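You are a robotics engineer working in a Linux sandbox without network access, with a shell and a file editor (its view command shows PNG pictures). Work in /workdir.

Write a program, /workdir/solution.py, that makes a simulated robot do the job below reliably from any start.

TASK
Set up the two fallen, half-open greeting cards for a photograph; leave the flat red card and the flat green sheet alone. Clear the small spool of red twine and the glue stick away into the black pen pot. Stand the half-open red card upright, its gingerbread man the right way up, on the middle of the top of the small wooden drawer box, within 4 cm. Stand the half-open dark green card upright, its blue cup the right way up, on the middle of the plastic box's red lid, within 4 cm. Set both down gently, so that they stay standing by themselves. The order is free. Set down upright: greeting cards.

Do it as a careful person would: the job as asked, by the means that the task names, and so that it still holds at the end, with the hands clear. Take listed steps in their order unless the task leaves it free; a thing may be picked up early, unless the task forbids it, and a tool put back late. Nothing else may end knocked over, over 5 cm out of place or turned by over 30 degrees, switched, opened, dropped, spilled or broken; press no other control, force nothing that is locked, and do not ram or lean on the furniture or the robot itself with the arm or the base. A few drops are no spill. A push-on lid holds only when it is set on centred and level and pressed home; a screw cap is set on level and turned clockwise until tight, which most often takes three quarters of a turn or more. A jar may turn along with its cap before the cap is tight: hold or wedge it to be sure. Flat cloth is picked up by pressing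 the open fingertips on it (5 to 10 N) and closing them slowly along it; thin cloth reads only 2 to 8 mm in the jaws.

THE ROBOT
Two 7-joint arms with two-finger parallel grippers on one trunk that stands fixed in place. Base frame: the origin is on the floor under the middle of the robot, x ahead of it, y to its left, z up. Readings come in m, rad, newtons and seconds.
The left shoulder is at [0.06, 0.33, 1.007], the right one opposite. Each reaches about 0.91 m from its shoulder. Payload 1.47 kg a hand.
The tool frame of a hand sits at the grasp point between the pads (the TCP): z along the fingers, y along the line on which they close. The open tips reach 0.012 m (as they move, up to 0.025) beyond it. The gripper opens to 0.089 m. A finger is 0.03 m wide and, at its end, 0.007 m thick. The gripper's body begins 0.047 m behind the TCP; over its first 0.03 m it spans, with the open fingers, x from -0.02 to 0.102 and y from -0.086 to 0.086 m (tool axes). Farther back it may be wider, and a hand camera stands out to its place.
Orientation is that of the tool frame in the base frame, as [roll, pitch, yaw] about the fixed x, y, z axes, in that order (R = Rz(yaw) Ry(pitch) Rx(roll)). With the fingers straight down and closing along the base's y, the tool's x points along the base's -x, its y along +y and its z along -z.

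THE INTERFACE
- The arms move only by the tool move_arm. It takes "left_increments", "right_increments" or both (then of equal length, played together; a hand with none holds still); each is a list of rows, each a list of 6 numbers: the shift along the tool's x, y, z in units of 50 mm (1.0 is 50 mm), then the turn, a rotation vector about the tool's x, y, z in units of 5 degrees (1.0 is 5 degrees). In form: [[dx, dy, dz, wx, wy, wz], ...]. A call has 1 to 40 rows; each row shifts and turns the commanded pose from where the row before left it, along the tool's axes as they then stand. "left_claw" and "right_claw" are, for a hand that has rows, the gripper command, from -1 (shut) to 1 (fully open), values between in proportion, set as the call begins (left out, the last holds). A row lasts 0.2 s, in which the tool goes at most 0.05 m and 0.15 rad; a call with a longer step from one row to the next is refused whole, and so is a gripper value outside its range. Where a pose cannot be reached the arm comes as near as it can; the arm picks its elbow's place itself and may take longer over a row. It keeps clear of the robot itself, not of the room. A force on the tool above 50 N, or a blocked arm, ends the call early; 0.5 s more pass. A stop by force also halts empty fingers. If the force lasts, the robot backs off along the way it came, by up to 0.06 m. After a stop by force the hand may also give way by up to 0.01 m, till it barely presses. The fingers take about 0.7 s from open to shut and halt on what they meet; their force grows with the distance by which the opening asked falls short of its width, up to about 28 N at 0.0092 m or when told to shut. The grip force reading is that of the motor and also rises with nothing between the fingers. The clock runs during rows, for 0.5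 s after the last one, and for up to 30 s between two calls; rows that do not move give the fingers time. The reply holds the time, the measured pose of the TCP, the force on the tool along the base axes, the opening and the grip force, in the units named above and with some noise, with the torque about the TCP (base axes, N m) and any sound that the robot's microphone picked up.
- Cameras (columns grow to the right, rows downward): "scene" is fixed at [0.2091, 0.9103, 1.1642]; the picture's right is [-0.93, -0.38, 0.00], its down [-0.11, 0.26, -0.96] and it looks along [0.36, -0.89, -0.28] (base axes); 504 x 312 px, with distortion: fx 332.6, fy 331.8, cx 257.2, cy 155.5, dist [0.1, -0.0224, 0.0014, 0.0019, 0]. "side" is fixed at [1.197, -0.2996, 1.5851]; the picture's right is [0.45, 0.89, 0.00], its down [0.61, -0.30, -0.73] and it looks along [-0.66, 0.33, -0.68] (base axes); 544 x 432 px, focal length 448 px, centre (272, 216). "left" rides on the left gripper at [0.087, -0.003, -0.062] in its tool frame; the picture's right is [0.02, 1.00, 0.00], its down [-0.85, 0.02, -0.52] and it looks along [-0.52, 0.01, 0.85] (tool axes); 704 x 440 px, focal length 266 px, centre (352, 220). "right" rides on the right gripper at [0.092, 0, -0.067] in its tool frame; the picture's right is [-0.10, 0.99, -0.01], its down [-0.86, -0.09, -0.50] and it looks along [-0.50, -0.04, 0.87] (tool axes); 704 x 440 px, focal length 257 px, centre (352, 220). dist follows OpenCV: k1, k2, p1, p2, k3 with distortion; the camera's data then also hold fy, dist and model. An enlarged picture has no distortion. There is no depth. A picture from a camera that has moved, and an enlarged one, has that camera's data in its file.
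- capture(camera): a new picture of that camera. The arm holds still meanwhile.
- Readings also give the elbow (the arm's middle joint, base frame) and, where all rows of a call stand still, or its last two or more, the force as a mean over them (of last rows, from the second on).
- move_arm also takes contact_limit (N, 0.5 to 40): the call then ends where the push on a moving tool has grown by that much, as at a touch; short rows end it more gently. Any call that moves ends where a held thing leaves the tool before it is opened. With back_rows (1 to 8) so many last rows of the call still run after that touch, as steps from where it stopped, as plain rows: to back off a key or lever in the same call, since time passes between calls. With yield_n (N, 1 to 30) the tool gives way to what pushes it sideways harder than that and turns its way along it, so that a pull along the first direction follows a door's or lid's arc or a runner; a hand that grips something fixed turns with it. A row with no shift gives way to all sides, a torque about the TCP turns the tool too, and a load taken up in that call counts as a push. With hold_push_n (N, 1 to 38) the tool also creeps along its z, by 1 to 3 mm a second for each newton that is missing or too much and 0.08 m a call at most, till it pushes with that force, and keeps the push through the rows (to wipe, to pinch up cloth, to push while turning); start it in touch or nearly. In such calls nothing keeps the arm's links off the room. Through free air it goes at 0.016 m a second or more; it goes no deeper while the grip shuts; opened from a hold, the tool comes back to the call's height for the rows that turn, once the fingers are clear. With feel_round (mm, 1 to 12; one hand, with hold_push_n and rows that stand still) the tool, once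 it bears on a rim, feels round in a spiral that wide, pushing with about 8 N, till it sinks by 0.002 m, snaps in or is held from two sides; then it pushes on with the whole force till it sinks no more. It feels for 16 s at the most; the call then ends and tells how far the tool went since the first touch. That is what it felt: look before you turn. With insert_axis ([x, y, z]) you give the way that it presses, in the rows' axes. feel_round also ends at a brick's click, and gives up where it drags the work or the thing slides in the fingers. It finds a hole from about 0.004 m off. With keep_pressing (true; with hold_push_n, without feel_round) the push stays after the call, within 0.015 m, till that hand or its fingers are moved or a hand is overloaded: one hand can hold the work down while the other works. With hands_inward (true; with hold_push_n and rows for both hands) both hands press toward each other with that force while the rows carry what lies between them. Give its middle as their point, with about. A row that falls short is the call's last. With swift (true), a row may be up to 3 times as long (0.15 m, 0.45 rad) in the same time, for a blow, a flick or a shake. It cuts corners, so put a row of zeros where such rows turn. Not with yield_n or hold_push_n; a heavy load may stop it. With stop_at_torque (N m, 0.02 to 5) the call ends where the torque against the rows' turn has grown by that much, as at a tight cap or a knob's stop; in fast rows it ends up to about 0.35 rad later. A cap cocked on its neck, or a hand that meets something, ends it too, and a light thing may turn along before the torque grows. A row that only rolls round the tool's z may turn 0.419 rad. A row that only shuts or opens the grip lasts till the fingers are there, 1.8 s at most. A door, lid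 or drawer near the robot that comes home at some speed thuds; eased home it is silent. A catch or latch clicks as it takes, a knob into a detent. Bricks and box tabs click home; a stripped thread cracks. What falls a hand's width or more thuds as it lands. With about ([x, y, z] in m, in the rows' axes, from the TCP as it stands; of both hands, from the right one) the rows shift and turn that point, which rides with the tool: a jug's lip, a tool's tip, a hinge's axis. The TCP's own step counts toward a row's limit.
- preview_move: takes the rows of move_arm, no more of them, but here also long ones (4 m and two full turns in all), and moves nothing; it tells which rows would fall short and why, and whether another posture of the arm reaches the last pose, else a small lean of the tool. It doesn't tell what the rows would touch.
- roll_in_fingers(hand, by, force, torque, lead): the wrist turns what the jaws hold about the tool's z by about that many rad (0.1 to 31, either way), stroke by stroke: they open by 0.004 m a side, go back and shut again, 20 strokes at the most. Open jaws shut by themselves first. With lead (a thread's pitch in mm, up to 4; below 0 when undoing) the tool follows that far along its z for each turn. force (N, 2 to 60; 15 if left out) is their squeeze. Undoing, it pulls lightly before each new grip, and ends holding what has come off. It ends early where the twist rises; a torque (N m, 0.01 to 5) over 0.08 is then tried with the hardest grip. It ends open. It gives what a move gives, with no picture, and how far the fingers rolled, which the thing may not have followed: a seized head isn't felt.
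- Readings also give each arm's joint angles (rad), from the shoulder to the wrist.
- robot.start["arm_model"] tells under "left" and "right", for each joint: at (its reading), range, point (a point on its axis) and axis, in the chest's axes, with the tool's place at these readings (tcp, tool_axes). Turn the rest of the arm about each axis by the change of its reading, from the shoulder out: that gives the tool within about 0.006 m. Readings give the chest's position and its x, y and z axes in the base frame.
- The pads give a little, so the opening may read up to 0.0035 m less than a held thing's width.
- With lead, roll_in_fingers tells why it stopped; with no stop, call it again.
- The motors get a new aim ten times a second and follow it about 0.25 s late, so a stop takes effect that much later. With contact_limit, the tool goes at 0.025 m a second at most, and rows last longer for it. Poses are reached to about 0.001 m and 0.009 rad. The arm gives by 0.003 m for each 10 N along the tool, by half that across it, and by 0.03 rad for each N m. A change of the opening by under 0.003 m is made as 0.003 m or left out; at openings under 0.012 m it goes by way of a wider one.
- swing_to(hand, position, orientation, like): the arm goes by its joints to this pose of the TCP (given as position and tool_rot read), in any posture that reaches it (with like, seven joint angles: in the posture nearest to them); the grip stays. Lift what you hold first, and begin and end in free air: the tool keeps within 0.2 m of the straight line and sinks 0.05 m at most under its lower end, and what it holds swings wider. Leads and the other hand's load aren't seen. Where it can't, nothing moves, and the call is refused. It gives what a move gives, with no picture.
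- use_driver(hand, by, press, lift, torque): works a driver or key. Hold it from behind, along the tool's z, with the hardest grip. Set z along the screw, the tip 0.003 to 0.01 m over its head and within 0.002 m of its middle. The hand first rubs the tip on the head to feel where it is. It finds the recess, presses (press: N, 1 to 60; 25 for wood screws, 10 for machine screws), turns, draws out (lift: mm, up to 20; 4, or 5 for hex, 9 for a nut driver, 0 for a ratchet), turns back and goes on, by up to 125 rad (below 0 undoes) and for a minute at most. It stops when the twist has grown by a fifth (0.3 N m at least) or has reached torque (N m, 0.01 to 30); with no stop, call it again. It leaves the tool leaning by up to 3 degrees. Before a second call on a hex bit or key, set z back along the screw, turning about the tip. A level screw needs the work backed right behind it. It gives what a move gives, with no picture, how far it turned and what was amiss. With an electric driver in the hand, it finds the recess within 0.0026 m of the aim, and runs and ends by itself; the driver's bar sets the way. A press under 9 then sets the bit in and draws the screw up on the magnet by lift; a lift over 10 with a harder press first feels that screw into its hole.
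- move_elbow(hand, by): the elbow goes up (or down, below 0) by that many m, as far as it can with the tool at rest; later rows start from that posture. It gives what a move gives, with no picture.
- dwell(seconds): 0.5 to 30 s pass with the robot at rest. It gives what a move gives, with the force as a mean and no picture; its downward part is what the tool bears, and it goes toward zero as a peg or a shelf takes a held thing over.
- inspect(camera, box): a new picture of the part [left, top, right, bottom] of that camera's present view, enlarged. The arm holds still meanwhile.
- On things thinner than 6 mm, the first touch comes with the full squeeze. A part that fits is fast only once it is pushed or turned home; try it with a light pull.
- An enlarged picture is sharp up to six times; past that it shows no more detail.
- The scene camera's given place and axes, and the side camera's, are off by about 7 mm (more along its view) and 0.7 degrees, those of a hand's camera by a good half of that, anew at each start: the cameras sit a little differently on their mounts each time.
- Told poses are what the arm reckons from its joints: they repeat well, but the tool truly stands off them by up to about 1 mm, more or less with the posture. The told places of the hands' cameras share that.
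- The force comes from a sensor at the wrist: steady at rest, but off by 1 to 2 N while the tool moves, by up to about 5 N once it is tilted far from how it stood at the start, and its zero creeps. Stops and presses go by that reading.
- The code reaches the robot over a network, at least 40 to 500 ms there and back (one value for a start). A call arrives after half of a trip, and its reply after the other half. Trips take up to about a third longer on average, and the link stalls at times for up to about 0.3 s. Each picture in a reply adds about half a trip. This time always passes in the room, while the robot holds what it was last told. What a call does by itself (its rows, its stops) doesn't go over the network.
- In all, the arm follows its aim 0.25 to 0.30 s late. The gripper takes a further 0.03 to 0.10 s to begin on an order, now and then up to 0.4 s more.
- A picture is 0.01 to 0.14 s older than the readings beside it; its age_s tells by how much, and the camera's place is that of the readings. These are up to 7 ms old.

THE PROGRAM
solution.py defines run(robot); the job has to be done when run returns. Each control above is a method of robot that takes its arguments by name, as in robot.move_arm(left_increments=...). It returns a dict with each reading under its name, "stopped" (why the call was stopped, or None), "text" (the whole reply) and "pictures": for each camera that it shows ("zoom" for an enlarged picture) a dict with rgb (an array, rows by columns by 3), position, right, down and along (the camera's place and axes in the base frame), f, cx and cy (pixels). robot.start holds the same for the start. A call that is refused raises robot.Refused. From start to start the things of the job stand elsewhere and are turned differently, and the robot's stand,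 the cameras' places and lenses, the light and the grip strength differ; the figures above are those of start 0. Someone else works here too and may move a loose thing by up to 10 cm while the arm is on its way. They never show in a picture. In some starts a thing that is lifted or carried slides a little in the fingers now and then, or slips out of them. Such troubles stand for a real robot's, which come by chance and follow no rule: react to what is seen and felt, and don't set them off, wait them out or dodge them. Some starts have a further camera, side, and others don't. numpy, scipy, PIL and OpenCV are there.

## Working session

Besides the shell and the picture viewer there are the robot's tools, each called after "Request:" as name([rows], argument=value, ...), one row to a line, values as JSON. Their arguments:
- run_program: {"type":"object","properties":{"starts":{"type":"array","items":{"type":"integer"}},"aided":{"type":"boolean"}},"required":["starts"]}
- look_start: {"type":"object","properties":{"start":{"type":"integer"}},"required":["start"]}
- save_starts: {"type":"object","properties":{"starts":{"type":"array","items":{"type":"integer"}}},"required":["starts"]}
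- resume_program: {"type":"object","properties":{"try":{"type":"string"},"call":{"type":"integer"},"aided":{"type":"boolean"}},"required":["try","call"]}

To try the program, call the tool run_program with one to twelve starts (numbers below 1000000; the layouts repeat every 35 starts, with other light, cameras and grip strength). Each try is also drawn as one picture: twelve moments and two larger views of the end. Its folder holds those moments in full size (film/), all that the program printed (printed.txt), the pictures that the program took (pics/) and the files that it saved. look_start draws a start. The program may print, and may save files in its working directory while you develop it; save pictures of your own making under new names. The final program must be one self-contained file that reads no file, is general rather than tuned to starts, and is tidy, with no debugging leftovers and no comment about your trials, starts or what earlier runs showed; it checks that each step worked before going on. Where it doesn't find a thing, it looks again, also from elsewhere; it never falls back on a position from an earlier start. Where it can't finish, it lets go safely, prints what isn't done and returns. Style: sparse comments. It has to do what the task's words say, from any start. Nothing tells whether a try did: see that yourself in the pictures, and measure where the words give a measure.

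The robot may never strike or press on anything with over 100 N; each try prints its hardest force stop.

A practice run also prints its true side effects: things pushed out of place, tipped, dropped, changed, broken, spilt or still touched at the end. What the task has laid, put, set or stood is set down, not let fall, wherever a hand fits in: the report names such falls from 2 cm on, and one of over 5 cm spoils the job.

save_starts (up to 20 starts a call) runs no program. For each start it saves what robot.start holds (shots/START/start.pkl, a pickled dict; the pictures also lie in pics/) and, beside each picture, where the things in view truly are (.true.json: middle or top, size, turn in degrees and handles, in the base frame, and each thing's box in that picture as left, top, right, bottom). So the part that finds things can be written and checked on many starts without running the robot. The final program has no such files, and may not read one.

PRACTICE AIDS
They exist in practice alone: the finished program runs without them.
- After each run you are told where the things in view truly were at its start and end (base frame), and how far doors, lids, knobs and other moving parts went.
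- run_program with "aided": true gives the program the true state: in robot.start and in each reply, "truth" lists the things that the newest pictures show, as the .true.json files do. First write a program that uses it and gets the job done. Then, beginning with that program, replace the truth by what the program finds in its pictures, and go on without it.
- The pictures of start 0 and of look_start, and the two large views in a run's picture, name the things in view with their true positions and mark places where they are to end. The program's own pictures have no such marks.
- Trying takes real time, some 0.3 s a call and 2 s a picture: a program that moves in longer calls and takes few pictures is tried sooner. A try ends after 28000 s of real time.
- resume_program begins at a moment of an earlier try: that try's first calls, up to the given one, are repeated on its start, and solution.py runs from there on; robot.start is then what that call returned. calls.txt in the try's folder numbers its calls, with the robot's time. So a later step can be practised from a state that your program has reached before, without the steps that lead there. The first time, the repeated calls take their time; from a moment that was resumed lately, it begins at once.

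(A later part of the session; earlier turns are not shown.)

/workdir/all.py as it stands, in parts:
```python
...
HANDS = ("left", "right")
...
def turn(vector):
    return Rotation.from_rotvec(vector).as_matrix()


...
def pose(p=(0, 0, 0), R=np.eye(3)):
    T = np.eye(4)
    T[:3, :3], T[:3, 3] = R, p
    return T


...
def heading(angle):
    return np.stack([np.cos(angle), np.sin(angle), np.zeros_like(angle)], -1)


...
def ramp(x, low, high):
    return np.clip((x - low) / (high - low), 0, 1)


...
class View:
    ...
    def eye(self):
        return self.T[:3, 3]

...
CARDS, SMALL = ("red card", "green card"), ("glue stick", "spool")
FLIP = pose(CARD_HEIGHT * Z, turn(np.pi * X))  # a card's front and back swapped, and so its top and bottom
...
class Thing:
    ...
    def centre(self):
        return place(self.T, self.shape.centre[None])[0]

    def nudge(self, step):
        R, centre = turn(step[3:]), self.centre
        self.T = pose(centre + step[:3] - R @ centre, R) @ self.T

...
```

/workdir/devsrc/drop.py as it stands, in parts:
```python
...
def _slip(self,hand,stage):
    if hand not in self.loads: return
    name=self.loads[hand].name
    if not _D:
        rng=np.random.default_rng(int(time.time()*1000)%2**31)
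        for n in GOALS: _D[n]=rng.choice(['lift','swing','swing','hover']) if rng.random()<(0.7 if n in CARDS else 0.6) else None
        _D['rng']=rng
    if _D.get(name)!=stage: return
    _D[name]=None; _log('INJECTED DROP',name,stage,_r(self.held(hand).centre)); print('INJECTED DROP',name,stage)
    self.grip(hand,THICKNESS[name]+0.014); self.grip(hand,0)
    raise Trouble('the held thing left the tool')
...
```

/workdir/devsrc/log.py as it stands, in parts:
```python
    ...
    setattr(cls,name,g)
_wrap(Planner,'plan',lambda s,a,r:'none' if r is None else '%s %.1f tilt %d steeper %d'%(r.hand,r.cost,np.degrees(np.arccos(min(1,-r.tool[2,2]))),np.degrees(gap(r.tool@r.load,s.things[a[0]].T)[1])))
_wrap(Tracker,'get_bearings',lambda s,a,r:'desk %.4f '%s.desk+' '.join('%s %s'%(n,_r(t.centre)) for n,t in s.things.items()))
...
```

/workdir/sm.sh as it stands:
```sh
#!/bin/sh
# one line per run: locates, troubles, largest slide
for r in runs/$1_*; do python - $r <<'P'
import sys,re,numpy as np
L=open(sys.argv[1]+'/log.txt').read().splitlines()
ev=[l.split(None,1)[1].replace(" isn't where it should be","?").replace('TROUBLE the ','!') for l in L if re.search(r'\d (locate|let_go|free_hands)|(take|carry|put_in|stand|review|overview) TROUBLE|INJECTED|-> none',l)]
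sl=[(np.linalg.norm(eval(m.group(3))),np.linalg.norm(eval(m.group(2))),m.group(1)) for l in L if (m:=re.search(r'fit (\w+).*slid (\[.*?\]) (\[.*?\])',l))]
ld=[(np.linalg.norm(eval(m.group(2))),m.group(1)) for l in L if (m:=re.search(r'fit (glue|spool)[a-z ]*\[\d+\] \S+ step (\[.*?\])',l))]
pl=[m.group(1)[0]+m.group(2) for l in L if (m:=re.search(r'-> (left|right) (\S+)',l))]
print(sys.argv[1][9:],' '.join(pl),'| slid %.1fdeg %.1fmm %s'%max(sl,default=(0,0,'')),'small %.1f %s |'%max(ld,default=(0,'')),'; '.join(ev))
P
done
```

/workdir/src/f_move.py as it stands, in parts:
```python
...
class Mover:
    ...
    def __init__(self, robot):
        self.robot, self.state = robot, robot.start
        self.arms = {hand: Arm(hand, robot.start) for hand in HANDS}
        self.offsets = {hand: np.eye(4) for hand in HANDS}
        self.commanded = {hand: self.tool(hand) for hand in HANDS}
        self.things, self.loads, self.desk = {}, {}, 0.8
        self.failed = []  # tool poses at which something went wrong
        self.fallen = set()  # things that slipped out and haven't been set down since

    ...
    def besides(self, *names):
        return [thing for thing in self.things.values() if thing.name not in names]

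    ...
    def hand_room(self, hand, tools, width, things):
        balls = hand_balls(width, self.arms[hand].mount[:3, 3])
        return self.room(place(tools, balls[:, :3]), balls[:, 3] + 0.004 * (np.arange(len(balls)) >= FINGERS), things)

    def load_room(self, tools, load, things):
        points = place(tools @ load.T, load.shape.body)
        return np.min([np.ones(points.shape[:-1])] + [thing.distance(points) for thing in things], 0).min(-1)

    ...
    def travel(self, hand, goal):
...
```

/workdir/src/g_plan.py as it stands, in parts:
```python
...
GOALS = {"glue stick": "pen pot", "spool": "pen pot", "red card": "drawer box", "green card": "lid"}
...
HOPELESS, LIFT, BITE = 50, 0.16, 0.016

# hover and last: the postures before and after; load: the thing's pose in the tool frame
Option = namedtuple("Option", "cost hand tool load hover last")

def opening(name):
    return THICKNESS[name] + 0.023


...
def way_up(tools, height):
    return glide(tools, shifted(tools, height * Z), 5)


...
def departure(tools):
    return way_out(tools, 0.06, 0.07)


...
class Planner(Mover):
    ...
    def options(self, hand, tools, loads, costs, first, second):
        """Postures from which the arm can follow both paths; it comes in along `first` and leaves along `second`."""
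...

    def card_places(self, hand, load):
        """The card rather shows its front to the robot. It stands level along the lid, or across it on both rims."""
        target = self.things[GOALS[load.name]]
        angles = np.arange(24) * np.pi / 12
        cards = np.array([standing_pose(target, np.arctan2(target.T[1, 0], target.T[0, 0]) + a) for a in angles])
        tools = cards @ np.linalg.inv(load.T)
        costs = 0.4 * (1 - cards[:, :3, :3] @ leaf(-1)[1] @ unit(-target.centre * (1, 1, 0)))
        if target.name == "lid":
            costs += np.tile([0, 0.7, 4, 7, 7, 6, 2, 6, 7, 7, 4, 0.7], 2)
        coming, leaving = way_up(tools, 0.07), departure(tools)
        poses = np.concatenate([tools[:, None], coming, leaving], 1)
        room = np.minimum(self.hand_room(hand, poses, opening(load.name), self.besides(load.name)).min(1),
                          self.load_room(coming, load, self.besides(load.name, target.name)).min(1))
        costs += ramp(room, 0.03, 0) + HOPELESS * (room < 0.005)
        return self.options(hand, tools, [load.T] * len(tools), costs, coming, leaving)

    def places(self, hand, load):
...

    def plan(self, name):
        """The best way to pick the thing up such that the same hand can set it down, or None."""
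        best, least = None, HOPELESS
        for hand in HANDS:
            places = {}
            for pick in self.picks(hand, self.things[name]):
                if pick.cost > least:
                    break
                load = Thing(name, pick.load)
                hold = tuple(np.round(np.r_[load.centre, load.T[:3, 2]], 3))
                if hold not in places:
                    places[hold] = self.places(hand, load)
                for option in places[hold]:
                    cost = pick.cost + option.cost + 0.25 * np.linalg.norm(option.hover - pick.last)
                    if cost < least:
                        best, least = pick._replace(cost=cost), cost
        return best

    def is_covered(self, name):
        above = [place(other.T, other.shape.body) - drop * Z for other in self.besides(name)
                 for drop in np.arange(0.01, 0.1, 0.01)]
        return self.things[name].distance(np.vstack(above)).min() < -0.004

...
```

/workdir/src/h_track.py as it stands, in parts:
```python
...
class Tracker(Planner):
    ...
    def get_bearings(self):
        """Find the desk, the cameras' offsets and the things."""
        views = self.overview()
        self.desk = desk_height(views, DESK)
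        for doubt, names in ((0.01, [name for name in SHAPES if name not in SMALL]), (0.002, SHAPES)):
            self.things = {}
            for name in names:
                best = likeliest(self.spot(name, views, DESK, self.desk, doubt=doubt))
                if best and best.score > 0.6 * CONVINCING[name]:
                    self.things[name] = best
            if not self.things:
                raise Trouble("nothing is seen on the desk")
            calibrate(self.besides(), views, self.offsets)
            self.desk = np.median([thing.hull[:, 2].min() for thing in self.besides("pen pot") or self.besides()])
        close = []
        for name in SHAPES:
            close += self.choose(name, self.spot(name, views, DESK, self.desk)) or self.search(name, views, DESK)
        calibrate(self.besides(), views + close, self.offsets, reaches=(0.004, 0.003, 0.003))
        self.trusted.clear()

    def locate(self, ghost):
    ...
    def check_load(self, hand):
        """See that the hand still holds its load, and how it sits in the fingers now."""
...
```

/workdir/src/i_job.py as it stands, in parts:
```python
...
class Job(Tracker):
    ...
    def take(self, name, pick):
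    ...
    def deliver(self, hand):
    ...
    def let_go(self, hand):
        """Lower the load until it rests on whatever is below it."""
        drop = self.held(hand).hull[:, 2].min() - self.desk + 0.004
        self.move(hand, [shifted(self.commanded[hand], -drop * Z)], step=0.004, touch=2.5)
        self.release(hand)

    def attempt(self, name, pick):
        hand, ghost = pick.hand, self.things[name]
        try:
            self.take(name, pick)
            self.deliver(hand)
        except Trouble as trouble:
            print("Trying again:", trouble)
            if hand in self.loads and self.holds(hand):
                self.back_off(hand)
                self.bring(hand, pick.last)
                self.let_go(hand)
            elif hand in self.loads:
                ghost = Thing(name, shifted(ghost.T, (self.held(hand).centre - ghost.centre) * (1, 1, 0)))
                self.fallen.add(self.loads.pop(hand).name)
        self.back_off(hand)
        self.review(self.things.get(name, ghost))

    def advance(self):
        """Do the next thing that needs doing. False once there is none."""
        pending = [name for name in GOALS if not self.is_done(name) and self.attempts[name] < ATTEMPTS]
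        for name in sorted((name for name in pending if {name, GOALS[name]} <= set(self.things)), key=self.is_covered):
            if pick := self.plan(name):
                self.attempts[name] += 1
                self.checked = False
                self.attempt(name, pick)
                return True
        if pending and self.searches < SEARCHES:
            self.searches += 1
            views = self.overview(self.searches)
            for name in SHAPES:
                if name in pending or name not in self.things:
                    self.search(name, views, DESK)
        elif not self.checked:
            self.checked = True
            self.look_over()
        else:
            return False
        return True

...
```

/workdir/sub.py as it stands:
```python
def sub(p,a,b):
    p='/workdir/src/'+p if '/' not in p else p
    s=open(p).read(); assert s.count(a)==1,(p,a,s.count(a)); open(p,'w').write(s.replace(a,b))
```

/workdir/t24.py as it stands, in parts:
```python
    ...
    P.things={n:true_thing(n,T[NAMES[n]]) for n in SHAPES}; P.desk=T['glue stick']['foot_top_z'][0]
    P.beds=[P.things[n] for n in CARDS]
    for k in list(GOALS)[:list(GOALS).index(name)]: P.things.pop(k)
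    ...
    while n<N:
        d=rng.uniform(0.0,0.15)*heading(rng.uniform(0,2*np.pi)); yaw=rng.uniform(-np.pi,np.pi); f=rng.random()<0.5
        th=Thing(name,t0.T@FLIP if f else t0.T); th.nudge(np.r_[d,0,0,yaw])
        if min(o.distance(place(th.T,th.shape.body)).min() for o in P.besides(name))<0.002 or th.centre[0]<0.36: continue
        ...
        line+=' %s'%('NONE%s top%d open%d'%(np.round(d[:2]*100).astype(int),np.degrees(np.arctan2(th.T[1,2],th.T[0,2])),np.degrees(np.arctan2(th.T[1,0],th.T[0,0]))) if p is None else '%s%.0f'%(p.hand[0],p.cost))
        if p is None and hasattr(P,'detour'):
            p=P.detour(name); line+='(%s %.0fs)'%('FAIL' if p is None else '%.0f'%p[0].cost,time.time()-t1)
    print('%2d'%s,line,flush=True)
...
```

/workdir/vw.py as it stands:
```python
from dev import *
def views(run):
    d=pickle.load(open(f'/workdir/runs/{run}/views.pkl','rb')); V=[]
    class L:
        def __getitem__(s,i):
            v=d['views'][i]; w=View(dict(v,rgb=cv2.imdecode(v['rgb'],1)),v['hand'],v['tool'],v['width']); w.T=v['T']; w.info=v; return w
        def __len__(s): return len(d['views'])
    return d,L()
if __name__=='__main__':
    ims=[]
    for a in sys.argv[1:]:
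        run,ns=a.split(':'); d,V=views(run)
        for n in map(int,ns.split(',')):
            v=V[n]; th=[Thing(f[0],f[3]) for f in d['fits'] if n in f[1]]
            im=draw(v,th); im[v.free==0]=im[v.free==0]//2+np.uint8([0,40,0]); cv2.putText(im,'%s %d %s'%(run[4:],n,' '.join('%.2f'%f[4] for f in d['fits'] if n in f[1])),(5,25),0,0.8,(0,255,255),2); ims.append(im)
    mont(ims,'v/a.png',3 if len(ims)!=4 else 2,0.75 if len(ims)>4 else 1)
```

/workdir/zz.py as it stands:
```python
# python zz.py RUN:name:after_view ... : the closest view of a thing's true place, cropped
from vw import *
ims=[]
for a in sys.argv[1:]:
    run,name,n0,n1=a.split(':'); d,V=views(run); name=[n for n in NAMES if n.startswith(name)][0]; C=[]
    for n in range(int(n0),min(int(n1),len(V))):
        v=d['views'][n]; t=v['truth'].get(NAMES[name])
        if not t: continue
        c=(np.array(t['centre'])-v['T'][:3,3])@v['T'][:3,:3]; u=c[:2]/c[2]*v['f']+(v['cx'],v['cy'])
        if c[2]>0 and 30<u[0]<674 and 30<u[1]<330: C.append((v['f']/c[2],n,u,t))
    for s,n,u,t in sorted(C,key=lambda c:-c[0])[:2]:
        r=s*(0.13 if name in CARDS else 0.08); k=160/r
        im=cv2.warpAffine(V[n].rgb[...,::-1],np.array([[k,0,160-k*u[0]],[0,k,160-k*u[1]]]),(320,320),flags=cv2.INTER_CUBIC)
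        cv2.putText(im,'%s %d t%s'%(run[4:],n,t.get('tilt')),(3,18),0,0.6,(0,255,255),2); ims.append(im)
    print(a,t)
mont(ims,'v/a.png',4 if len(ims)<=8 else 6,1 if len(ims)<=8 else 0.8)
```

```bash
cd /workdir && ./sm.sh 026 | sed -E 's/INJECTED DROP/DROP/g; s/ \[[^]]*\]//g; s/carry !held thing left the tool; //g' | cut -c1-520; python zz.py 026_start13:red:50:200 026_start20:red:62:200 > /dev/null
```

```text
start1 l1.4 l7.3 r1.0 r1.0 r1.2 r0.1 l2.9 l4.1 | slid 1.7deg 2.5mm green small 1.6 glue | DROP glue stick swing; locate glue stick; take !red card?; locate red card; take !red card?; DROP green card hover; locate green card; DROP spool swing; locate spool
start13 l0.9 l2.8 r3.0 r1.1 r0.9 r0.9 | slid 0.9deg 1.5mm green small 0.8 spool | locate spool; DROP red card swing; locate red card; -> none cpu 0.5; DROP green card swing; locate green card; -> none cpu 0.5; take !green card?; -> none cpu 0.5; -> none cpu 0.5; -> none cpu 0.5; -> none cpu 0.4; -> none cpu 0.5; -> none cpu 0.4
start17 l1.1 l3.0 l4.1 r3.6 r1.3 r1.2 r1.2 r3.1 | slid 0.6deg 1.3mm red small 3.8 glue | DROP glue stick hover; locate glue stick; DROP spool swing; locate spool; DROP red card lift; locate red card; take !green card?; locate green card; DROP green card swing; locate green card; carry !lid?; locate lid
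start20 l1.2 l2.9 l4.6 r1.5 r1.2 | slid 1.2deg 1.7mm green small 0.7 spool | DROP spool lift; locate spool; DROP red card swing; locate red card; -> none cpu 0.5; -> none cpu 0.5; -> none cpu 0.4; -> none cpu 0.4; -> none cpu 0.4; -> none cpu 0.4
start33 l1.1 l3.5 r1.3 r1.3 r1.2 r4.2 | slid 2.7deg 2.4mm green small 0.8 glue | DROP spool swing; locate spool; take !red card?; locate red card; DROP green card swing; locate green card
```

View /workdir/v/a.png

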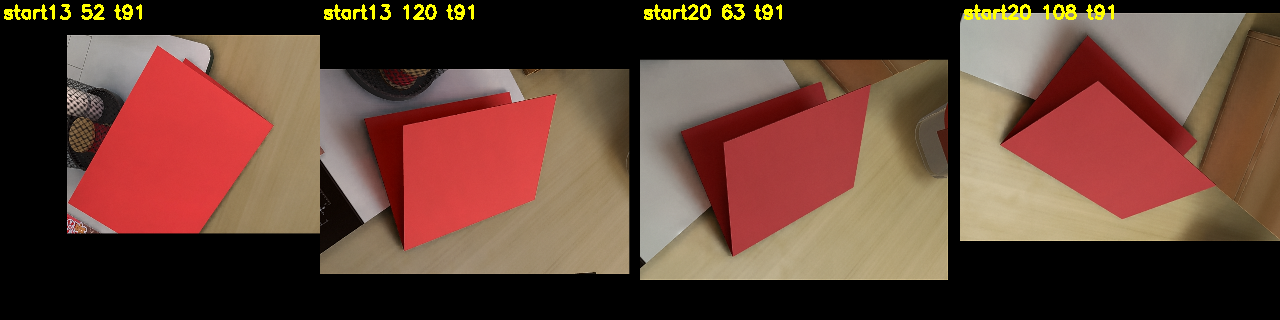

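```bash
cd /workdir && python - <<'E'
from sub import sub
sub('g_plan.py','''    def card_places(self, hand, load):
''','''    def set_downs(self, hand, load, cards, costs, support=None):
        tools = cards @ np.linalg.inv(load.T)
        coming, leaving = way_up(tools, 0.07), departure(tools)
        poses = np.concatenate([tools[:, None], coming, leaving], 1)
        room = np.minimum(self.hand_room(hand, poses, opening(load.name), self.besides(load.name)).min(1),
                          self.load_room(coming, load, self.besides(load.name, support)).min(1))
        costs = costs + ramp(room, 0.03, 0) + HOPELESS * (room < 0.005)
        return self.options(hand, tools, [load.T] * len(tools), costs, coming, leaving)

    def card_places(self, hand, load):
''')
sub('g_plan.py','''        tools = cards @ np.linalg.inv(load.T)
        costs = 0.4''','''        costs = 0.4''')
sub('g_plan.py','''        coming, leaving = way_up(tools, 0.07), departure(tools)
        poses = np.concatenate([tools[:, None], coming, leaving], 1)
        room = np.minimum(self.hand_room(hand, poses, opening(load.name), self.besides(load.name)).min(1),
                          self.load_room(coming, load, self.besides(load.name, target.name)).min(1))
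        costs += ramp(room, 0.03, 0) + HOPELESS * (room < 0.005)
        return self.options(hand, tools, [load.T] * len(tools), costs, coming, leaving)
''','''        return self.set_downs(hand, load, cards, costs, target.name)

    def spare_places(self, hand, load):
        """Ways to lay a card on a free spot of the desk, the held leaf on top."""
        rest = max(load.shape.rests[:2], key=lambda R: R[2] @ np.linalg.inv(load.T)[:3, 3])
        cards = [pose((*(spot - (R @ load.shape.centre)[:2]), self.desk), R)
                 for spot in self.free_spots for R in turn(np.outer(np.arange(8) * np.pi / 4, Z)) @ rest]
        return self.set_downs(hand, load, np.array(cards), 0) if cards else []
''')
sub('g_plan.py','''    def plan(self, name):
''','''    def plan(self, thing):
''')
sub('g_plan.py','''            for pick in self.picks(hand, self.things[name]):
                if pick.cost > least:
                    break
                load = Thing(name, pick.load)
''','''            for pick in self.picks(hand, thing):
                if pick.cost > least:
                    break
                load = Thing(thing.name, pick.load)
''')
sub('g_plan.py','''    def is_covered(self, name):''','''    def plan_detour(self, thing):
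        """For a card that can't be stood up in one go: a way to take it and lay it down such that it can."""
        if thing.name not in CARDS:
            return None
        picks = [pick._replace(load=pick.load @ end) for hand in HANDS for end in (np.eye(4), FLIP)
                 for pick in self.picks(hand, Thing(thing.name, thing.T @ end))[:1]]
        for pick in sorted(picks, key=lambda pick: pick.cost):
            ways = [pick._replace(cost=option.cost + onward.cost, stopover=option)
                    for option in self.spare_places(pick.hand, Thing(thing.name, pick.load))[:12]
                    if (onward := self.plan(Thing(thing.name, option.tool @ option.load)))]
            if ways:
                return min(ways, key=lambda way: way.cost)
        return None

    def is_covered(self, name):''')
sub('g_plan.py','''# hover and last: the postures before and after; load: the thing's pose in the tool frame
Option = namedtuple("Option", "cost hand tool load hover last")''','''# load: the thing's pose in the tool frame; hover and last: the postures before and after;
# stopover: where to lay the thing down for a better grip
Option = namedtuple("Option", "cost hand tool load hover last stopover", defaults=[None])''')
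sub('i_job.py','''            self.take(name, pick)
            self.deliver(hand)
''','''            self.take(name, pick)
            if pick.stopover:
                self.travel(hand, pick.stopover.hover)
                self.check_load(hand)
                self.let_go(hand)
            else:
                self.deliver(hand)
''')
sub('i_job.py','''        for name in sorted((name for name in pending if {name, GOALS[name]} <= set(self.things)), key=self.is_covered):
            if pick := self.plan(name):
''','''        known = sorted((name for name in pending if {name, GOALS[name]} <= set(self.things)), key=self.is_covered)
        for plan, name in product((self.plan, self.plan_detour), known):
            if pick := plan(self.things[name]):
''')
sub('f_move.py','''        self.failed = []''','''        self.free_spots = []  # where the desk has room for a card
        self.failed = []''')
sub('h_track.py','''reaches=(0.004, 0.003, 0.003))
        self.trusted.clear()''','''reaches=(0.004, 0.003, 0.003))
        self.free_spots = [thing.centre[:2] for thing in self.besides() if thing.name in CARDS]
        self.trusted.clear()''')
sub('/workdir/devsrc/log.py',"s.things[a[0]].T)[1])))","a[0].T)[1])))\n_wrap(Planner,'plan_detour',lambda s,a,r:'detour none' if r is None else 'detour %s %.1f'%(r.hand,r.cost))")
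import re
for f in ('t11.py','t21.py','t24.py','t28.py'):
    s=open(f).read(); s=re.sub(r"P\.plan\((n|name|'glue stick')\)",r"P.plan(P.things[\1])",s)
    s=s.replace("P.beds=[P.things[n] for n in CARDS]","P.free_spots=[P.things[n].centre[:2] for n in CARDS]").replace("hasattr(P,'detour')","1").replace("P.detour(name)","P.plan_detour(th)").replace("p[0].cost","p.cost")
    open(f,'w').write(s)
s=open('t24.py').read().replace("d=rng.uniform(0.0,0.15)*heading(rng.uniform(0,2*np.pi)); yaw=rng.uniform(-np.pi,np.pi)","d=rng.uniform(0.08,0.22)*heading(rng.uniform(-0.8,0.8)); yaw=rng.uniform(0.5,1.9)").replace("th.nudge(np.r_[d,0,0,yaw])","th.nudge(np.r_[d,0,0,yaw])")
open('t24b.py','w').write(s)
E
(timeout 550 python t24b.py "red card" 4 0 1 2 3 13 20 > /tmp/a.txt 2>&1 &  timeout 550 python t24b.py "green card" 4 0 1 2 3 4 5 > /tmp/b.txt 2>&1; wait); cat /tmp/a.txt /tmp/b.txt
```

```text
 0  l2 NONE[11  8] top-104 open-14(FAIL 1s) l1 NONE[13  7] top76 open-13(FAIL 1s)
 1  r10 NONE[11  6] top61 open-28(FAIL 1s) NONE[7 7] top79 open-10(FAIL 1s) NONE[15  7] top-93 open-3(FAIL 1s)
 2  NONE[15  6] top67 open-22(FAIL 1s) l2 NONE[14  4] top-93 open-3(FAIL 1s) NONE[21  6] top84 open-5(FAIL 1s)
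 3  l4 NONE[14  2] top-63 open26(2 9s) l2 l6
13  l3 r6 l1 l7
20  NONE[12 -1] top-112 open-22(FAIL 1s) l3 NONE[18  3] top95 open5(FAIL 1s) l9
11 24 orig top -151 open -61
 0  NONE[16 -6] top62 open-27(FAIL 1s) NONE[12 10] top125 open35(FAIL 1s) r3 NONE[20  1] top83 open-6(FAIL 1s)
 1  r9 r7 NONE[11  6] top70 open-19(2 7s) r9
 2  r6 r11 NONE[14  4] top-91 open-1(FAIL 1s) r7
 3  NONE[ 8 -4] top-57 open32(2 16s) NONE[ 9 -1] top97 open7(FAIL 1s) NONE[ 15 -11] top-89 open0(FAIL 1s) NONE[14  2] top-62 open27(FAIL 1s)
 4  NONE[21  0] top132 open42(FAIL 1s) NONE[16 -3] top118 open28(FAIL 1s) r7 NONE[15  0] top-85 open4(FAIL 1s)
 5  NONE[17  9] top132 open42(FAIL 1s) l5 l8 NONE[10 10] top-16 open73(FAIL 1s)
14 24 orig top -117 open -27
```

```bash
cd /workdir && wc -l src/*.py && cat mk.sh && cat src/g_plan.py
```

```text
   83 src/a_head.py
  130 src/b_arm.py
   89 src/c_view.py
  186 src/d_shape.py
  266 src/e_find.py
  225 src/f_move.py
  256 src/g_plan.py
  207 src/h_track.py
  203 src/i_job.py
 1645 total
#!/bin/sh
cd /workdir; cat src/*.py devsrc/log.py "$@" > solution.py; python -c "import solution"


# ---------------------------------------------------------------- planning

GOALS = {"glue stick": "pen pot", "spool": "pen pot", "red card": "drawer box", "green card": "lid"}
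SUPPORTS = {"drawer box": BOX_TOP, "lid": LID_FLOOR, "pen pot": POT_FLOOR}
THICKNESS = {"glue stick": 2 * STICK_RADIUS, "spool": 2 * SPOOL_RADIUS, "red card": 0.001, "green card": 0.001}
TILTS = np.radians([0, 14, -14, 28, -28, 42, -42])
HOPELESS, LIFT, BITE = 50, 0.16, 0.016

# load: the thing's pose in the tool frame; hover and last: the postures before and after;
# stopover: where to lay the thing down for a better grip
Option = namedtuple("Option", "cost hand tool load hover last stopover", defaults=[None])


def opening(name):
    return THICKNESS[name] + 0.023


def card_grasps(card):
    """Tool poses on the outer edge of either leaf, best at its top; the card's pose in the fingers; a cost.

    In a tight place the fingers come in more steeply than the leaf lies; it lines up as it is lifted.
    """
    holds = [(0.121, np.radians(slope)) for slope in (5, 22, 38, 50, 62, 76, 90)]
    holds += [(height, np.radians(slope)) for height in (0.121, 0.085, 0.05) for slope in (-30, -12, 8, 30)]
    for side, (height, slope), camera_above in product((-1, 1), holds, (True, False)):
        along, normal = leaf(side)
        back = np.cos(slope) * along + np.sin(slope) * Z
        x = (np.cos(slope) * Z - np.sin(slope) * along) * (1 if camera_above else -1)
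        T = pose(0.081 * along + height * Z + 0.025 * back, axes(-back, x))
        cost = 1.5 * (slope - 0.8) ** 2 + 40 * (0.121 - height) + 2 * (not camera_above)
        for steeper in (0, 0.17, 0.33, 0.5, 0.68) if card.T[2, :3] @ normal > 0.5 else (0,):
            R, pivot = turn(side * steeper * Z), 0.093 * along
            yield card.T @ pose(pivot - R @ pivot, R) @ T, np.linalg.inv(T), cost + 2 * steeper + 6 * steeper ** 2


def round_grasps(thing):
    """The same for either end of the stick or the spool, upright or lying."""
    height, up = 2 * thing.shape.half[2], thing.T[2, :3]
    upright = abs(up[2]) > 0.9
    if upright:
        ways = product(TILTS, heading(np.arange(12) * np.pi / 6), [(0, 0)])
    else:
        tilts = np.radians([90, -90, 70, -70] if thing.name == "spool" else [55, -55, 70, -70])
        ways = product(tilts, heading(np.array([-0.4, 0, 0.4])), [(0.009, 0), (0.003, 4)])
    for end, (tilt, side, (deeper, cost)) in product((1, -1), ways):
        E = thing.T @ pose(height * (end + 1) / 2 * Z, axes(end * Z, X if upright else up))
        sin = np.sin(abs(tilt))
        back = np.cos(tilt) * Z + sin * side
        R = axes(-back, (1 if tilt >= 0 else -1) * (sin * Z - np.cos(tilt) * side))
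        tool = E @ pose(tip_reach(THICKNESS[thing.name]) * back - BITE * Z - deeper * sin ** 4 * side, R)
        yield tool, np.linalg.inv(tool) @ thing.T, cost + 0.5 * tilt ** 2


def way_out(tools, back, up):
    """From these poses back along the fingers and then straight up, in six steps."""
    behind = shifted(tools, -back * tools[..., :3, 2])
    return np.concatenate([glide(tools, behind, 3), glide(behind, shifted(behind, up * Z), 3)], -3)


def way_up(tools, height):
    return glide(tools, shifted(tools, height * Z), 5)


def lift_off(tools, loads, thing):
    """Up from the grasp; a card that is gripped more steeply than it lies first swings about its fold."""
    free = shifted(tools, thing.T[:3, 3] - (tools @ loads)[..., :3, 3])
    return np.concatenate([glide(tools, free, 2), way_up(free, LIFT)], -3)


def approach(tools):
    return way_out(tools, 0.046, 0.07)


def departure(tools):
    return way_out(tools, 0.06, 0.07)


def standing_pose(support, yaw):
    """A card on the middle of its support; on the lid, equally far from both long rims."""
    R, across = turn(yaw * Z), support.T[:3, 1]
    feet = (SHAPES["red card"].hull - 0.051 * X) @ R.T @ across
    aside = across * (feet.min() + feet.max()) / 2 * (support.name == "lid")
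    return pose(support.T[:3, 3] + SUPPORTS[support.name] * Z - R @ (0.051 * X) - aside, R)


def pot_spot(pot, inside, load, R, aside, margin=0.0025):
    """The lowest pose, with the tool turned so, to let the load go in the pot, and its cost.

    The first thing goes to the wall, rather on the side `aside`, to leave room for the second.
    """
    hand = hand_balls(THICKNESS[load.name] + 0.005, np.zeros(3))[:FINGERS + 12]
    fingers = hand[:FINGERS].reshape(2, -1, 4)
    body, axis = place(load.T, load.shape.body), R @ load.T[:3, 2]
    balls = np.vstack([hand, ((fingers[:, 1:] + fingers[:, :-1]) / 2).reshape(-1, 4), np.c_[body, np.zeros(len(body))]])
    shifts = np.array([(x, y, 0) for x in range(-11, 12) for y in range(-11, 12) if x * x + y * y < 126]) * 0.002
    rim, floor = pot.T[2, 3] + POT_HEIGHT, pot.T[2, 3] + POT_FLOOR
    origins = (pot.T[:3, 3] + shifts - R @ load.centre) * (1, 1, 0)
    points = (origins[:, None] + balls[:, :3] @ R.T).astype(np.float32)
    size = (balls[:, 3] + margin + np.array([0, 0.002])[:, None, None]).astype(np.float32)

    def apart(p):
        return np.hypot(points[..., 0] - p[0], points[..., 1] - p[1])

    wall = np.maximum(0, np.maximum(POT_BORE - apart(pot.centre), apart(pot.centre) - POT_RADIUS))
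    lowest = np.where(wall < size, rim + np.sqrt(np.maximum(0, size ** 2 - wall ** 2)), floor + balls[:, 3])
    for thing in inside:
        radius, _, half = thing.shape.half
        for p in thing.centre + np.linspace(-1, 1, 7)[:, None] * (half - radius) * thing.T[:3, 2]:
            lowest = np.maximum(lowest, (apart(p) < radius + size - 0.001) * (p[2] + radius + size))
    heights = (lowest - points[..., 2]).max(2)
    fall, safe_fall = heights + (body @ R[2]).min() - floor
    cost = 10 * fall + 20 * np.minimum(safe_fall, fall + 0.03) + 2 * HOPELESS * (fall > 0.088)
    if not inside:
        foot = shifts - load.shape.half[2] * np.sign(axis[2]) * axis * (1, 1, 0)
        from_wall = POT_BORE - load.shape.half[0] - np.linalg.norm(foot, axis=1)
        cost += 0.3 + 20 * fall + 400 * np.maximum(0, from_wall - 0.005) - 15 * foot @ aside
    k = np.argmin(cost)
    if cost[k] > HOPELESS and margin > 0.001:
        tool, cost = pot_spot(pot, inside, load, R, aside, 0.0008)
        return tool, cost + 4
    return pose(origins[k] + heights[0, k] * Z, R), cost[k] + 2 * (1 - abs(axis[2]))


class Planner(Mover):
    def within_reach(self, hand, tools):
        return np.linalg.norm(tools[:, :3, 3] - 0.22 * tools[:, :3, 2] - self.arms[hand].shoulder, axis=1) < 0.78

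    def toward(self, hand, thing):
        return unit((self.arms[hand].shoulder - thing.centre) * (1, 1, 0))

    def options(self, hand, tools, loads, costs, first, second):
        """Postures from which the arm can follow both paths; it comes in along `first` and leaves along `second`."""
        for failed in self.failed:
            costs = costs + 2 * ramp(np.linalg.norm((tools - failed)[:, :3] * (1, 1, 1, 10), axis=(1, 2)), 0.8, 0)
        arm, keep = self.arms[hand], np.flatnonzero(self.within_reach(hand, tools) & (costs < HOPELESS))
        if not len(keep):
            return []
        keep = keep[np.argsort(costs[keep])[:200]]
        index, q = arm.postures(tools[keep], 2)
        index = keep[index]
        (way_in, strain_in), (way_off, strain_off) = arm.follow(q, first[index]), arm.follow(q, second[index])
        cost = costs[index] + np.maximum(strain_in, strain_off)
        for k in np.flatnonzero(cost < HOPELESS):
            room = self.arm_room(hand, np.vstack([q[k], way_in[k, 1::2], way_off[k, ::2]]), self.besides()).min()
            cost[k] += 2 * ramp(room, 0.04, 0) + HOPELESS * (room < 0)
        return [Option(cost[k], hand, tools[index[k]], loads[index[k]], way_in[k, -1], way_off[k, -1])
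                for k in np.argsort(cost) if cost[k] < HOPELESS]

    def picks(self, hand, thing):
        tools, loads, costs = map(np.array, zip(*(card_grasps if thing.name in CARDS else round_grasps)(thing)))
        width, others = opening(thing.name), self.besides(thing.name)
        coming, lift = approach(tools), lift_off(tools, loads, thing)
        poses = np.concatenate([tools[:, None], coming, lift], 1)
        room = self.hand_room(hand, poses, width, others).min(1)
        beside = self.hand_room(hand, shifted(poses, 0.02 * Z), width, others).min(1)
        cramped = np.minimum(room, self.hand_room(hand, poses[:, :7], width, [thing]).min(1)) < 0.001
        costs += 2 * ramp(room, 0.012, 0) + ramp(beside, 0.025, 0) + HOPELESS * cramped
        return self.options(hand, tools, loads, costs, coming, lift)

    def contents(self):
        return [self.things[name] for name in SMALL if self.is_done(name)]

    def pot_places(self, hand, load):
        pot = self.things["pen pot"]
        axis, back = load.T[:3, 2] * np.sign(load.T[:3, 2] @ load.centre), self.toward(hand, pot)
        plumb = -np.arctan2(axis[0], axis[2])
        tilts = plumb + np.array([0, 0.08, -0.08, 0.15, -0.15]) if load.name == "glue stick" else np.r_[plumb, TILTS]
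        turns = np.array([turn(a * Z) @ axes(-Z, back) @ turn(tilt * Y) for a in np.arange(12) * np.pi / 6 for tilt in tilts])
        near = self.within_reach(hand, np.array([pose(pot.centre + 0.04 * Z, R) for R in turns]))
        turns = turns[near & (turns[:, :, 2] @ back < 0.1) & (turns[:, 2, 2] < -0.2)]
        if not len(turns):
            return []
        tools, costs = map(np.array, zip(*(pot_spot(pot, self.contents(), load, R, back) for R in turns)))
        others = [thing for thing in self.besides(load.name) if np.linalg.norm(thing.centre - pot.centre) > POT_RADIUS + 0.01]
        path = way_up(tools, 0.13)
        room = self.hand_room(hand, np.concatenate([tools[:, None], path], 1), opening(load.name), others).min(1)
        costs += ramp(room, 0.03, 0) + HOPELESS * (room < 0.005)
        return self.options(hand, tools, [load.T] * len(tools), costs, path, path)

    def set_downs(self, hand, load, cards, costs, support=None):
        tools = cards @ np.linalg.inv(load.T)
        coming, leaving = way_up(tools, 0.07), departure(tools)
        poses = np.concatenate([tools[:, None], coming, leaving], 1)
        room = np.minimum(self.hand_room(hand, poses, opening(load.name), self.besides(load.name)).min(1),
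                          self.load_room(coming, load, self.besides(load.name, support)).min(1))
        costs = costs + ramp(room, 0.03, 0) + HOPELESS * (room < 0.005)
        return self.options(hand, tools, [load.T] * len(tools), costs, coming, leaving)

    def card_places(self, hand, load):
        """The card rather shows its front to the robot. It stands level along the lid, or across it on both rims."""
        target = self.things[GOALS[load.name]]
        angles = np.arange(24) * np.pi / 12
        cards = np.array([standing_pose(target, np.arctan2(target.T[1, 0], target.T[0, 0]) + a) for a in angles])
        costs = 0.4 * (1 - cards[:, :3, :3] @ leaf(-1)[1] @ unit(-target.centre * (1, 1, 0)))
        if target.name == "lid":
            costs += np.tile([0, 0.7, 4, 7, 7, 6, 2, 6, 7, 7, 4, 0.7], 2)
        return self.set_downs(hand, load, cards, costs, target.name)

    def spare_places(self, hand, load):
        """Ways to lay a card on a free spot of the desk, the held leaf on top."""
        rest = max(load.shape.rests[:2], key=lambda R: R[2] @ np.linalg.inv(load.T)[:3, 3])
        cards = [pose((*(spot - (R @ load.shape.centre)[:2]), self.desk), R)
                 for spot in self.free_spots for R in turn(np.outer(np.arange(8) * np.pi / 4, Z)) @ rest]
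        return self.set_downs(hand, load, np.array(cards), 0) if cards else []

    def places(self, hand, load):
        return (self.card_places if load.name in CARDS else self.pot_places)(hand, load)

    def plan(self, thing):
        """The best way to pick the thing up such that the same hand can set it down, or None."""
        best, least = None, HOPELESS
        for hand in HANDS:
            places = {}
            for pick in self.picks(hand, thing):
                if pick.cost > least:
                    break
                load = Thing(thing.name, pick.load)
                hold = tuple(np.round(np.r_[load.centre, load.T[:3, 2]], 3))
                if hold not in places:
                    places[hold] = self.places(hand, load)
                for option in places[hold]:
                    cost = pick.cost + option.cost + 0.25 * np.linalg.norm(option.hover - pick.last)
                    if cost < least:
                        best, least = pick._replace(cost=cost), cost
        return best

    def plan_detour(self, thing):
        """For a card that can't be stood up in one go: a way to take it and lay it down such that it can."""
        if thing.name not in CARDS:
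            return None
        picks = [pick._replace(load=pick.load @ end) for hand in HANDS for end in (np.eye(4), FLIP)
                 for pick in self.picks(hand, Thing(thing.name, thing.T @ end))[:1]]
        for pick in sorted(picks, key=lambda pick: pick.cost):
            ways = [pick._replace(cost=option.cost + onward.cost, stopover=option)
                    for option in self.spare_places(pick.hand, Thing(thing.name, pick.load))[:12]
                    if (onward := self.plan(Thing(thing.name, option.tool @ option.load)))]
            if ways:
                return min(ways, key=lambda way: way.cost)
        return None

    def is_covered(self, name):
        above = [place(other.T, other.shape.body) - drop * Z for other in self.besides(name)
                 for drop in np.arange(0.01, 0.1, 0.01)]
        return self.things[name].distance(np.vstack(above)).min() < -0.004

    def is_done(self, name):
        if name not in self.things or GOALS[name] not in self.things:
            return False
        thing, target = self.things[name], self.things[GOALS[name]]
        off = thing.centre - target.T[:3, 3]
        if target.name == "pen pot":
            return np.hypot(*off[:2]) < POT_BORE and off[2] < POT_HEIGHT
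        return (name not in self.fallen and np.hypot(*off[:2]) < 0.03 and thing.T[2, 2] > np.cos(0.14)
                and abs(off[2] - CARD_HEIGHT / 2 - SUPPORTS[target.name]) < 0.012)
```

```bash
cd /workdir && cat src/i_job.py && cat t24b.py
```

```text
# ---------------------------------------------------------------- the job

ATTEMPTS, SEARCHES, ROUNDS = 7, 3, 45


class Job(Tracker):
    def __init__(self, robot):
        super().__init__(robot)
        self.retreat = {}  # for a hand that is down among the things: the poses that lead out again
        self.attempts, self.searches, self.checked = dict.fromkeys(GOALS, 0), 0, False

    def back_off(self, hand):
        if hand in self.retreat:
            self.move(hand, self.retreat.pop(hand))

    def take(self, name, pick):
        hand, grasp = pick.hand, np.linalg.inv(self.things[name].T) @ pick.tool
        self.bring(hand, pick.hover)
        self.rehearse(hand, pick.tool, [approach(pick.tool)[2], pick.tool, shifted(pick.tool, LIFT * Z)])
        self.grip(hand, opening(name))
        for stage in (1, 0):
            self.confirm(hand, name)
            tool = self.things[name].T @ grasp
            path = [tool, *approach(tool)[[2, 5]]]
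            self.retreat[hand] = path[stage + 1:]
            if self.move(hand, [path[stage]], step=0.005, touch=4):
                self.failed.append(tool)
                raise Trouble(f"the hand touched something on its way to the {name}")
        self.confirm(hand, name)
        self.grip(hand, 0)
        lift = lift_off(tool, pick.load, self.things.pop(name))
        self.loads[hand], self.retreat[hand] = Thing(name, pick.load), lift[-1:]
        self.trusted.clear()
        if name in SMALL and not self.holds(hand):
            self.failed.append(tool)
            raise Misplaced(name)
        self.move(hand, lift[1:3], step=0.008)
        self.back_off(hand)
        self.check_load(hand)

    def carry(self, hand):
        """Bring the load over its goal, and see both again from there."""
        name = self.loads[hand].name
        self.travel(HANDS[hand == "left"], PARK)
        options = self.places(hand, self.loads[hand]) if GOALS[name] in self.things else []
        for option in sorted(options, key=lambda o: o.cost + 0.25 * np.linalg.norm(o.hover - self.joints(hand)))[:6]:
            if self.route(hand, option.hover) is not None:
                self.travel(hand, option.hover)
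                self.check_load(hand)
                self.confirm(hand, GOALS[name])
                return option
        raise Trouble(f"there is no way to set the {name} down")

    def put_in(self, hand, option):
        pot, load = self.things["pen pot"], self.loads[hand]
        tool, cost = pot_spot(pot, self.contents(), load, option.tool[:3, :3], self.toward(hand, pot))
        if cost > HOPELESS or gap(option.load, load.T)[1] > 0.08:
            raise Trouble(f"the {load.name} has shifted in the fingers")
        self.rehearse(hand, option.tool, [tool])
        self.retreat[hand] = [shifted(tool, 0.13 * Z)]
        self.move(hand, self.retreat[hand])
        if not self.move(hand, [shifted(tool, 0.015 * Z)], step=0.004, touch=2.5):
            self.move(hand, [tool], step=0.0012, touch=2.5)
        foot = min(place(self.held(hand).T, np.array([0 * Z, 2 * load.shape.centre])), key=lambda p: p[2])
        if gap(self.tool(hand), tool)[0] > 0.006 and self.held(hand).centre[2] > pot.T[2, 3] + POT_HEIGHT:
            self.failed.append(tool)
            raise Misplaced("pen pot")
        self.grip(hand, THICKNESS[load.name] + 0.005)
        del self.loads[hand]
        self.things[load.name] = Thing(load.name, pose((*foot[:2], pot.T[2, 3] + POT_FLOOR)))
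        self.move(hand, [shifted(self.commanded[hand], 0.05 * Z)], step=0.008)

    def stand(self, hand, option):
        name, planned = self.loads[hand].name, option.tool @ option.load
        card = standing_pose(self.things[GOALS[name]], np.arctan2(planned[1, 0], planned[0, 0]))

        def above(*heights):
            tool = card @ np.linalg.inv(self.loads[hand].T)
            if gap(tool, option.tool)[1] > 0.25:
                raise Trouble(f"the {name} has shifted in the fingers")
            return [shifted(tool, height * Z) for height in heights]

        self.rehearse(hand, option.tool, [*above(0.07, 0), *departure(*above(0))[[2, 5]]])
        self.retreat[hand] = above(0.07)
        self.move(hand, self.retreat[hand], step=0.01)
        if not self.move(hand, above(0.025), step=0.005, touch=3):
            self.check_load(hand)
            if not (self.move(hand, above(0.025, 0.008), step=0.003, touch=3)
                    or self.move(hand, above(-0.012), step=0.0005, touch=1.5)):
                raise Misplaced(GOALS[name])
        self.check_load(hand)
        held = self.held(hand)
        if held.hull[:, 2].min() > card[2, 3] + 0.008 or held.T[2, 2] < np.cos(0.07):
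            raise Trouble(f"the {name} doesn't rest on its lower edges")
        self.release(hand)

    def release(self, hand):
        """Open the fingers round a load that rests, and draw them off it."""
        thing = self.held(hand)
        self.grip(hand, opening(thing.name))
        del self.loads[hand]
        self.things[thing.name] = thing
        self.fallen.discard(thing.name)
        self.retreat[hand] = departure(self.commanded[hand])[[2, 5]]
        self.move(hand, self.retreat[hand][:1], step=0.008)

    def deliver(self, hand):
        name = self.loads[hand].name
        for _ in range(4):
            try:
                return (self.put_in if name in SMALL else self.stand)(hand, self.carry(hand))
            except Trouble as trouble:
                if hand not in self.loads or not self.holds(hand):
                    raise
                print("Trying again:", trouble)
                self.back_off(hand)
                self.check_load(hand)
                if isinstance(trouble, Misplaced) and trouble.name in self.things:
                    self.review(self.things[trouble.name])
        raise Trouble(f"the {name} can't be set down")

    def let_go(self, hand):
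        """Lower the load until it rests on whatever is below it."""
        drop = self.held(hand).hull[:, 2].min() - self.desk + 0.004
        self.move(hand, [shifted(self.commanded[hand], -drop * Z)], step=0.004, touch=2.5)
        self.release(hand)

    def attempt(self, name, pick):
        hand, ghost = pick.hand, self.things[name]
        try:
            self.take(name, pick)
            if pick.stopover:
                self.travel(hand, pick.stopover.hover)
                self.check_load(hand)
                self.let_go(hand)
            else:
                self.deliver(hand)
        except Trouble as trouble:
            print("Trying again:", trouble)
            if hand in self.loads and self.holds(hand):
                self.back_off(hand)
                self.bring(hand, pick.last)
                self.let_go(hand)
            elif hand in self.loads:
                ghost = Thing(name, shifted(ghost.T, (self.held(hand).centre - ghost.centre) * (1, 1, 0)))
                self.fallen.add(self.loads.pop(hand).name)
        self.back_off(hand)
        self.review(self.things.get(name, ghost))

    def advance(self):
        """Do the next thing that needs doing. False once there is none."""
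        pending = [name for name in GOALS if not self.is_done(name) and self.attempts[name] < ATTEMPTS]
        known = sorted((name for name in pending if {name, GOALS[name]} <= set(self.things)), key=self.is_covered)
        for plan, name in product((self.plan, self.plan_detour), known):
            if pick := plan(self.things[name]):
                self.attempts[name] += 1
                self.checked = False
                self.attempt(name, pick)
                return True
        if pending and self.searches < SEARCHES:
            self.searches += 1
            views = self.overview(self.searches)
            for name in SHAPES:
                if name in pending or name not in self.things:
                    self.search(name, views, DESK)
        elif not self.checked:
            self.checked = True
            self.look_over()
        else:
            return False
        return True

    def free_hands(self):
        for hand in HANDS:
            if hand in self.loads and not self.holds(hand):
                self.fallen.add(self.loads.pop(hand).name)
            with suppress(Trouble):
                if hand in self.loads:
                    self.let_go(hand)
                self.back_off(hand)

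    def work(self):
        for _ in range(ROUNDS):
            try:
                if not self.things:
                    self.get_bearings()
                if not self.advance():
                    break
            except (Trouble, self.robot.Refused) as trouble:
                print("Trying again:", trouble)
                self.free_hands()
        for hand in HANDS:
            with suppress(Trouble):
                self.travel(hand, PARK)
        left = [f"the {name} isn't {'in' if name in SMALL else 'standing on'} the {goal}"
                for name, goal in GOALS.items() if not self.is_done(name)]
        print("Not done: " + "; ".join(left) if left else "All done.")


def run(robot):
    Job(robot).work()
# plans for a card dropped anywhere near, any yaw, either face
from dev import *
from tab import truth
class Fake:
    def __init__(s,st): s.start=st
name=sys.argv[1]; N=int(sys.argv[2]); bad=tot=0
for s in [int(a) for a in sys.argv[3:]] or range(35):
    rng=np.random.default_rng(s)
    st=pickle.load(open(f'shots/{s}/start.pkl','rb')); T=truth(s)
    P=Job(Fake(st)); P.state=dict(st,**{h+'_joint angles':PARK for h in HANDS})
    P.things={n:true_thing(n,T[NAMES[n]]) for n in SHAPES}; P.desk=T['glue stick']['foot_top_z'][0]
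    P.free_spots=[P.things[n].centre[:2] for n in CARDS]
    for k in list(GOALS)[:list(GOALS).index(name)]: P.things.pop(k)
    t0=P.things[name]; line=''; n=0
    while n<N:
        d=rng.uniform(0.08,0.22)*heading(rng.uniform(-0.8,0.8)); yaw=rng.uniform(0.5,1.9); f=rng.random()<0.5
        th=Thing(name,t0.T@FLIP if f else t0.T); th.nudge(np.r_[d,0,0,yaw])
        if min(o.distance(place(th.T,th.shape.body)).min() for o in P.besides(name))<0.002 or th.centre[0]<0.36: continue
        n+=1; P.things[name]=th; t1=time.time(); p=P.plan(P.things[name]); tot+=1; bad+=p is None
        line+=' %s'%('NONE%s top%d open%d'%(np.round(d[:2]*100).astype(int),np.degrees(np.arctan2(th.T[1,2],th.T[0,2])),np.degrees(np.arctan2(th.T[1,0],th.T[0,0]))) if p is None else '%s%.0f'%(p.hand[0],p.cost))
        if p is None and 1:
            p=P.plan_detour(th); line+='(%s %.0fs)'%('FAIL' if p is None else '%.0f'%p.cost,time.time()-t1)
    print('%2d'%s,line,flush=True)
print(bad,tot,'orig top %d open %d'%(np.degrees(np.arctan2(t0.T[1,2],t0.T[0,2])),np.degrees(np.arctan2(t0.T[1,0],t0.T[0,0]))))
```

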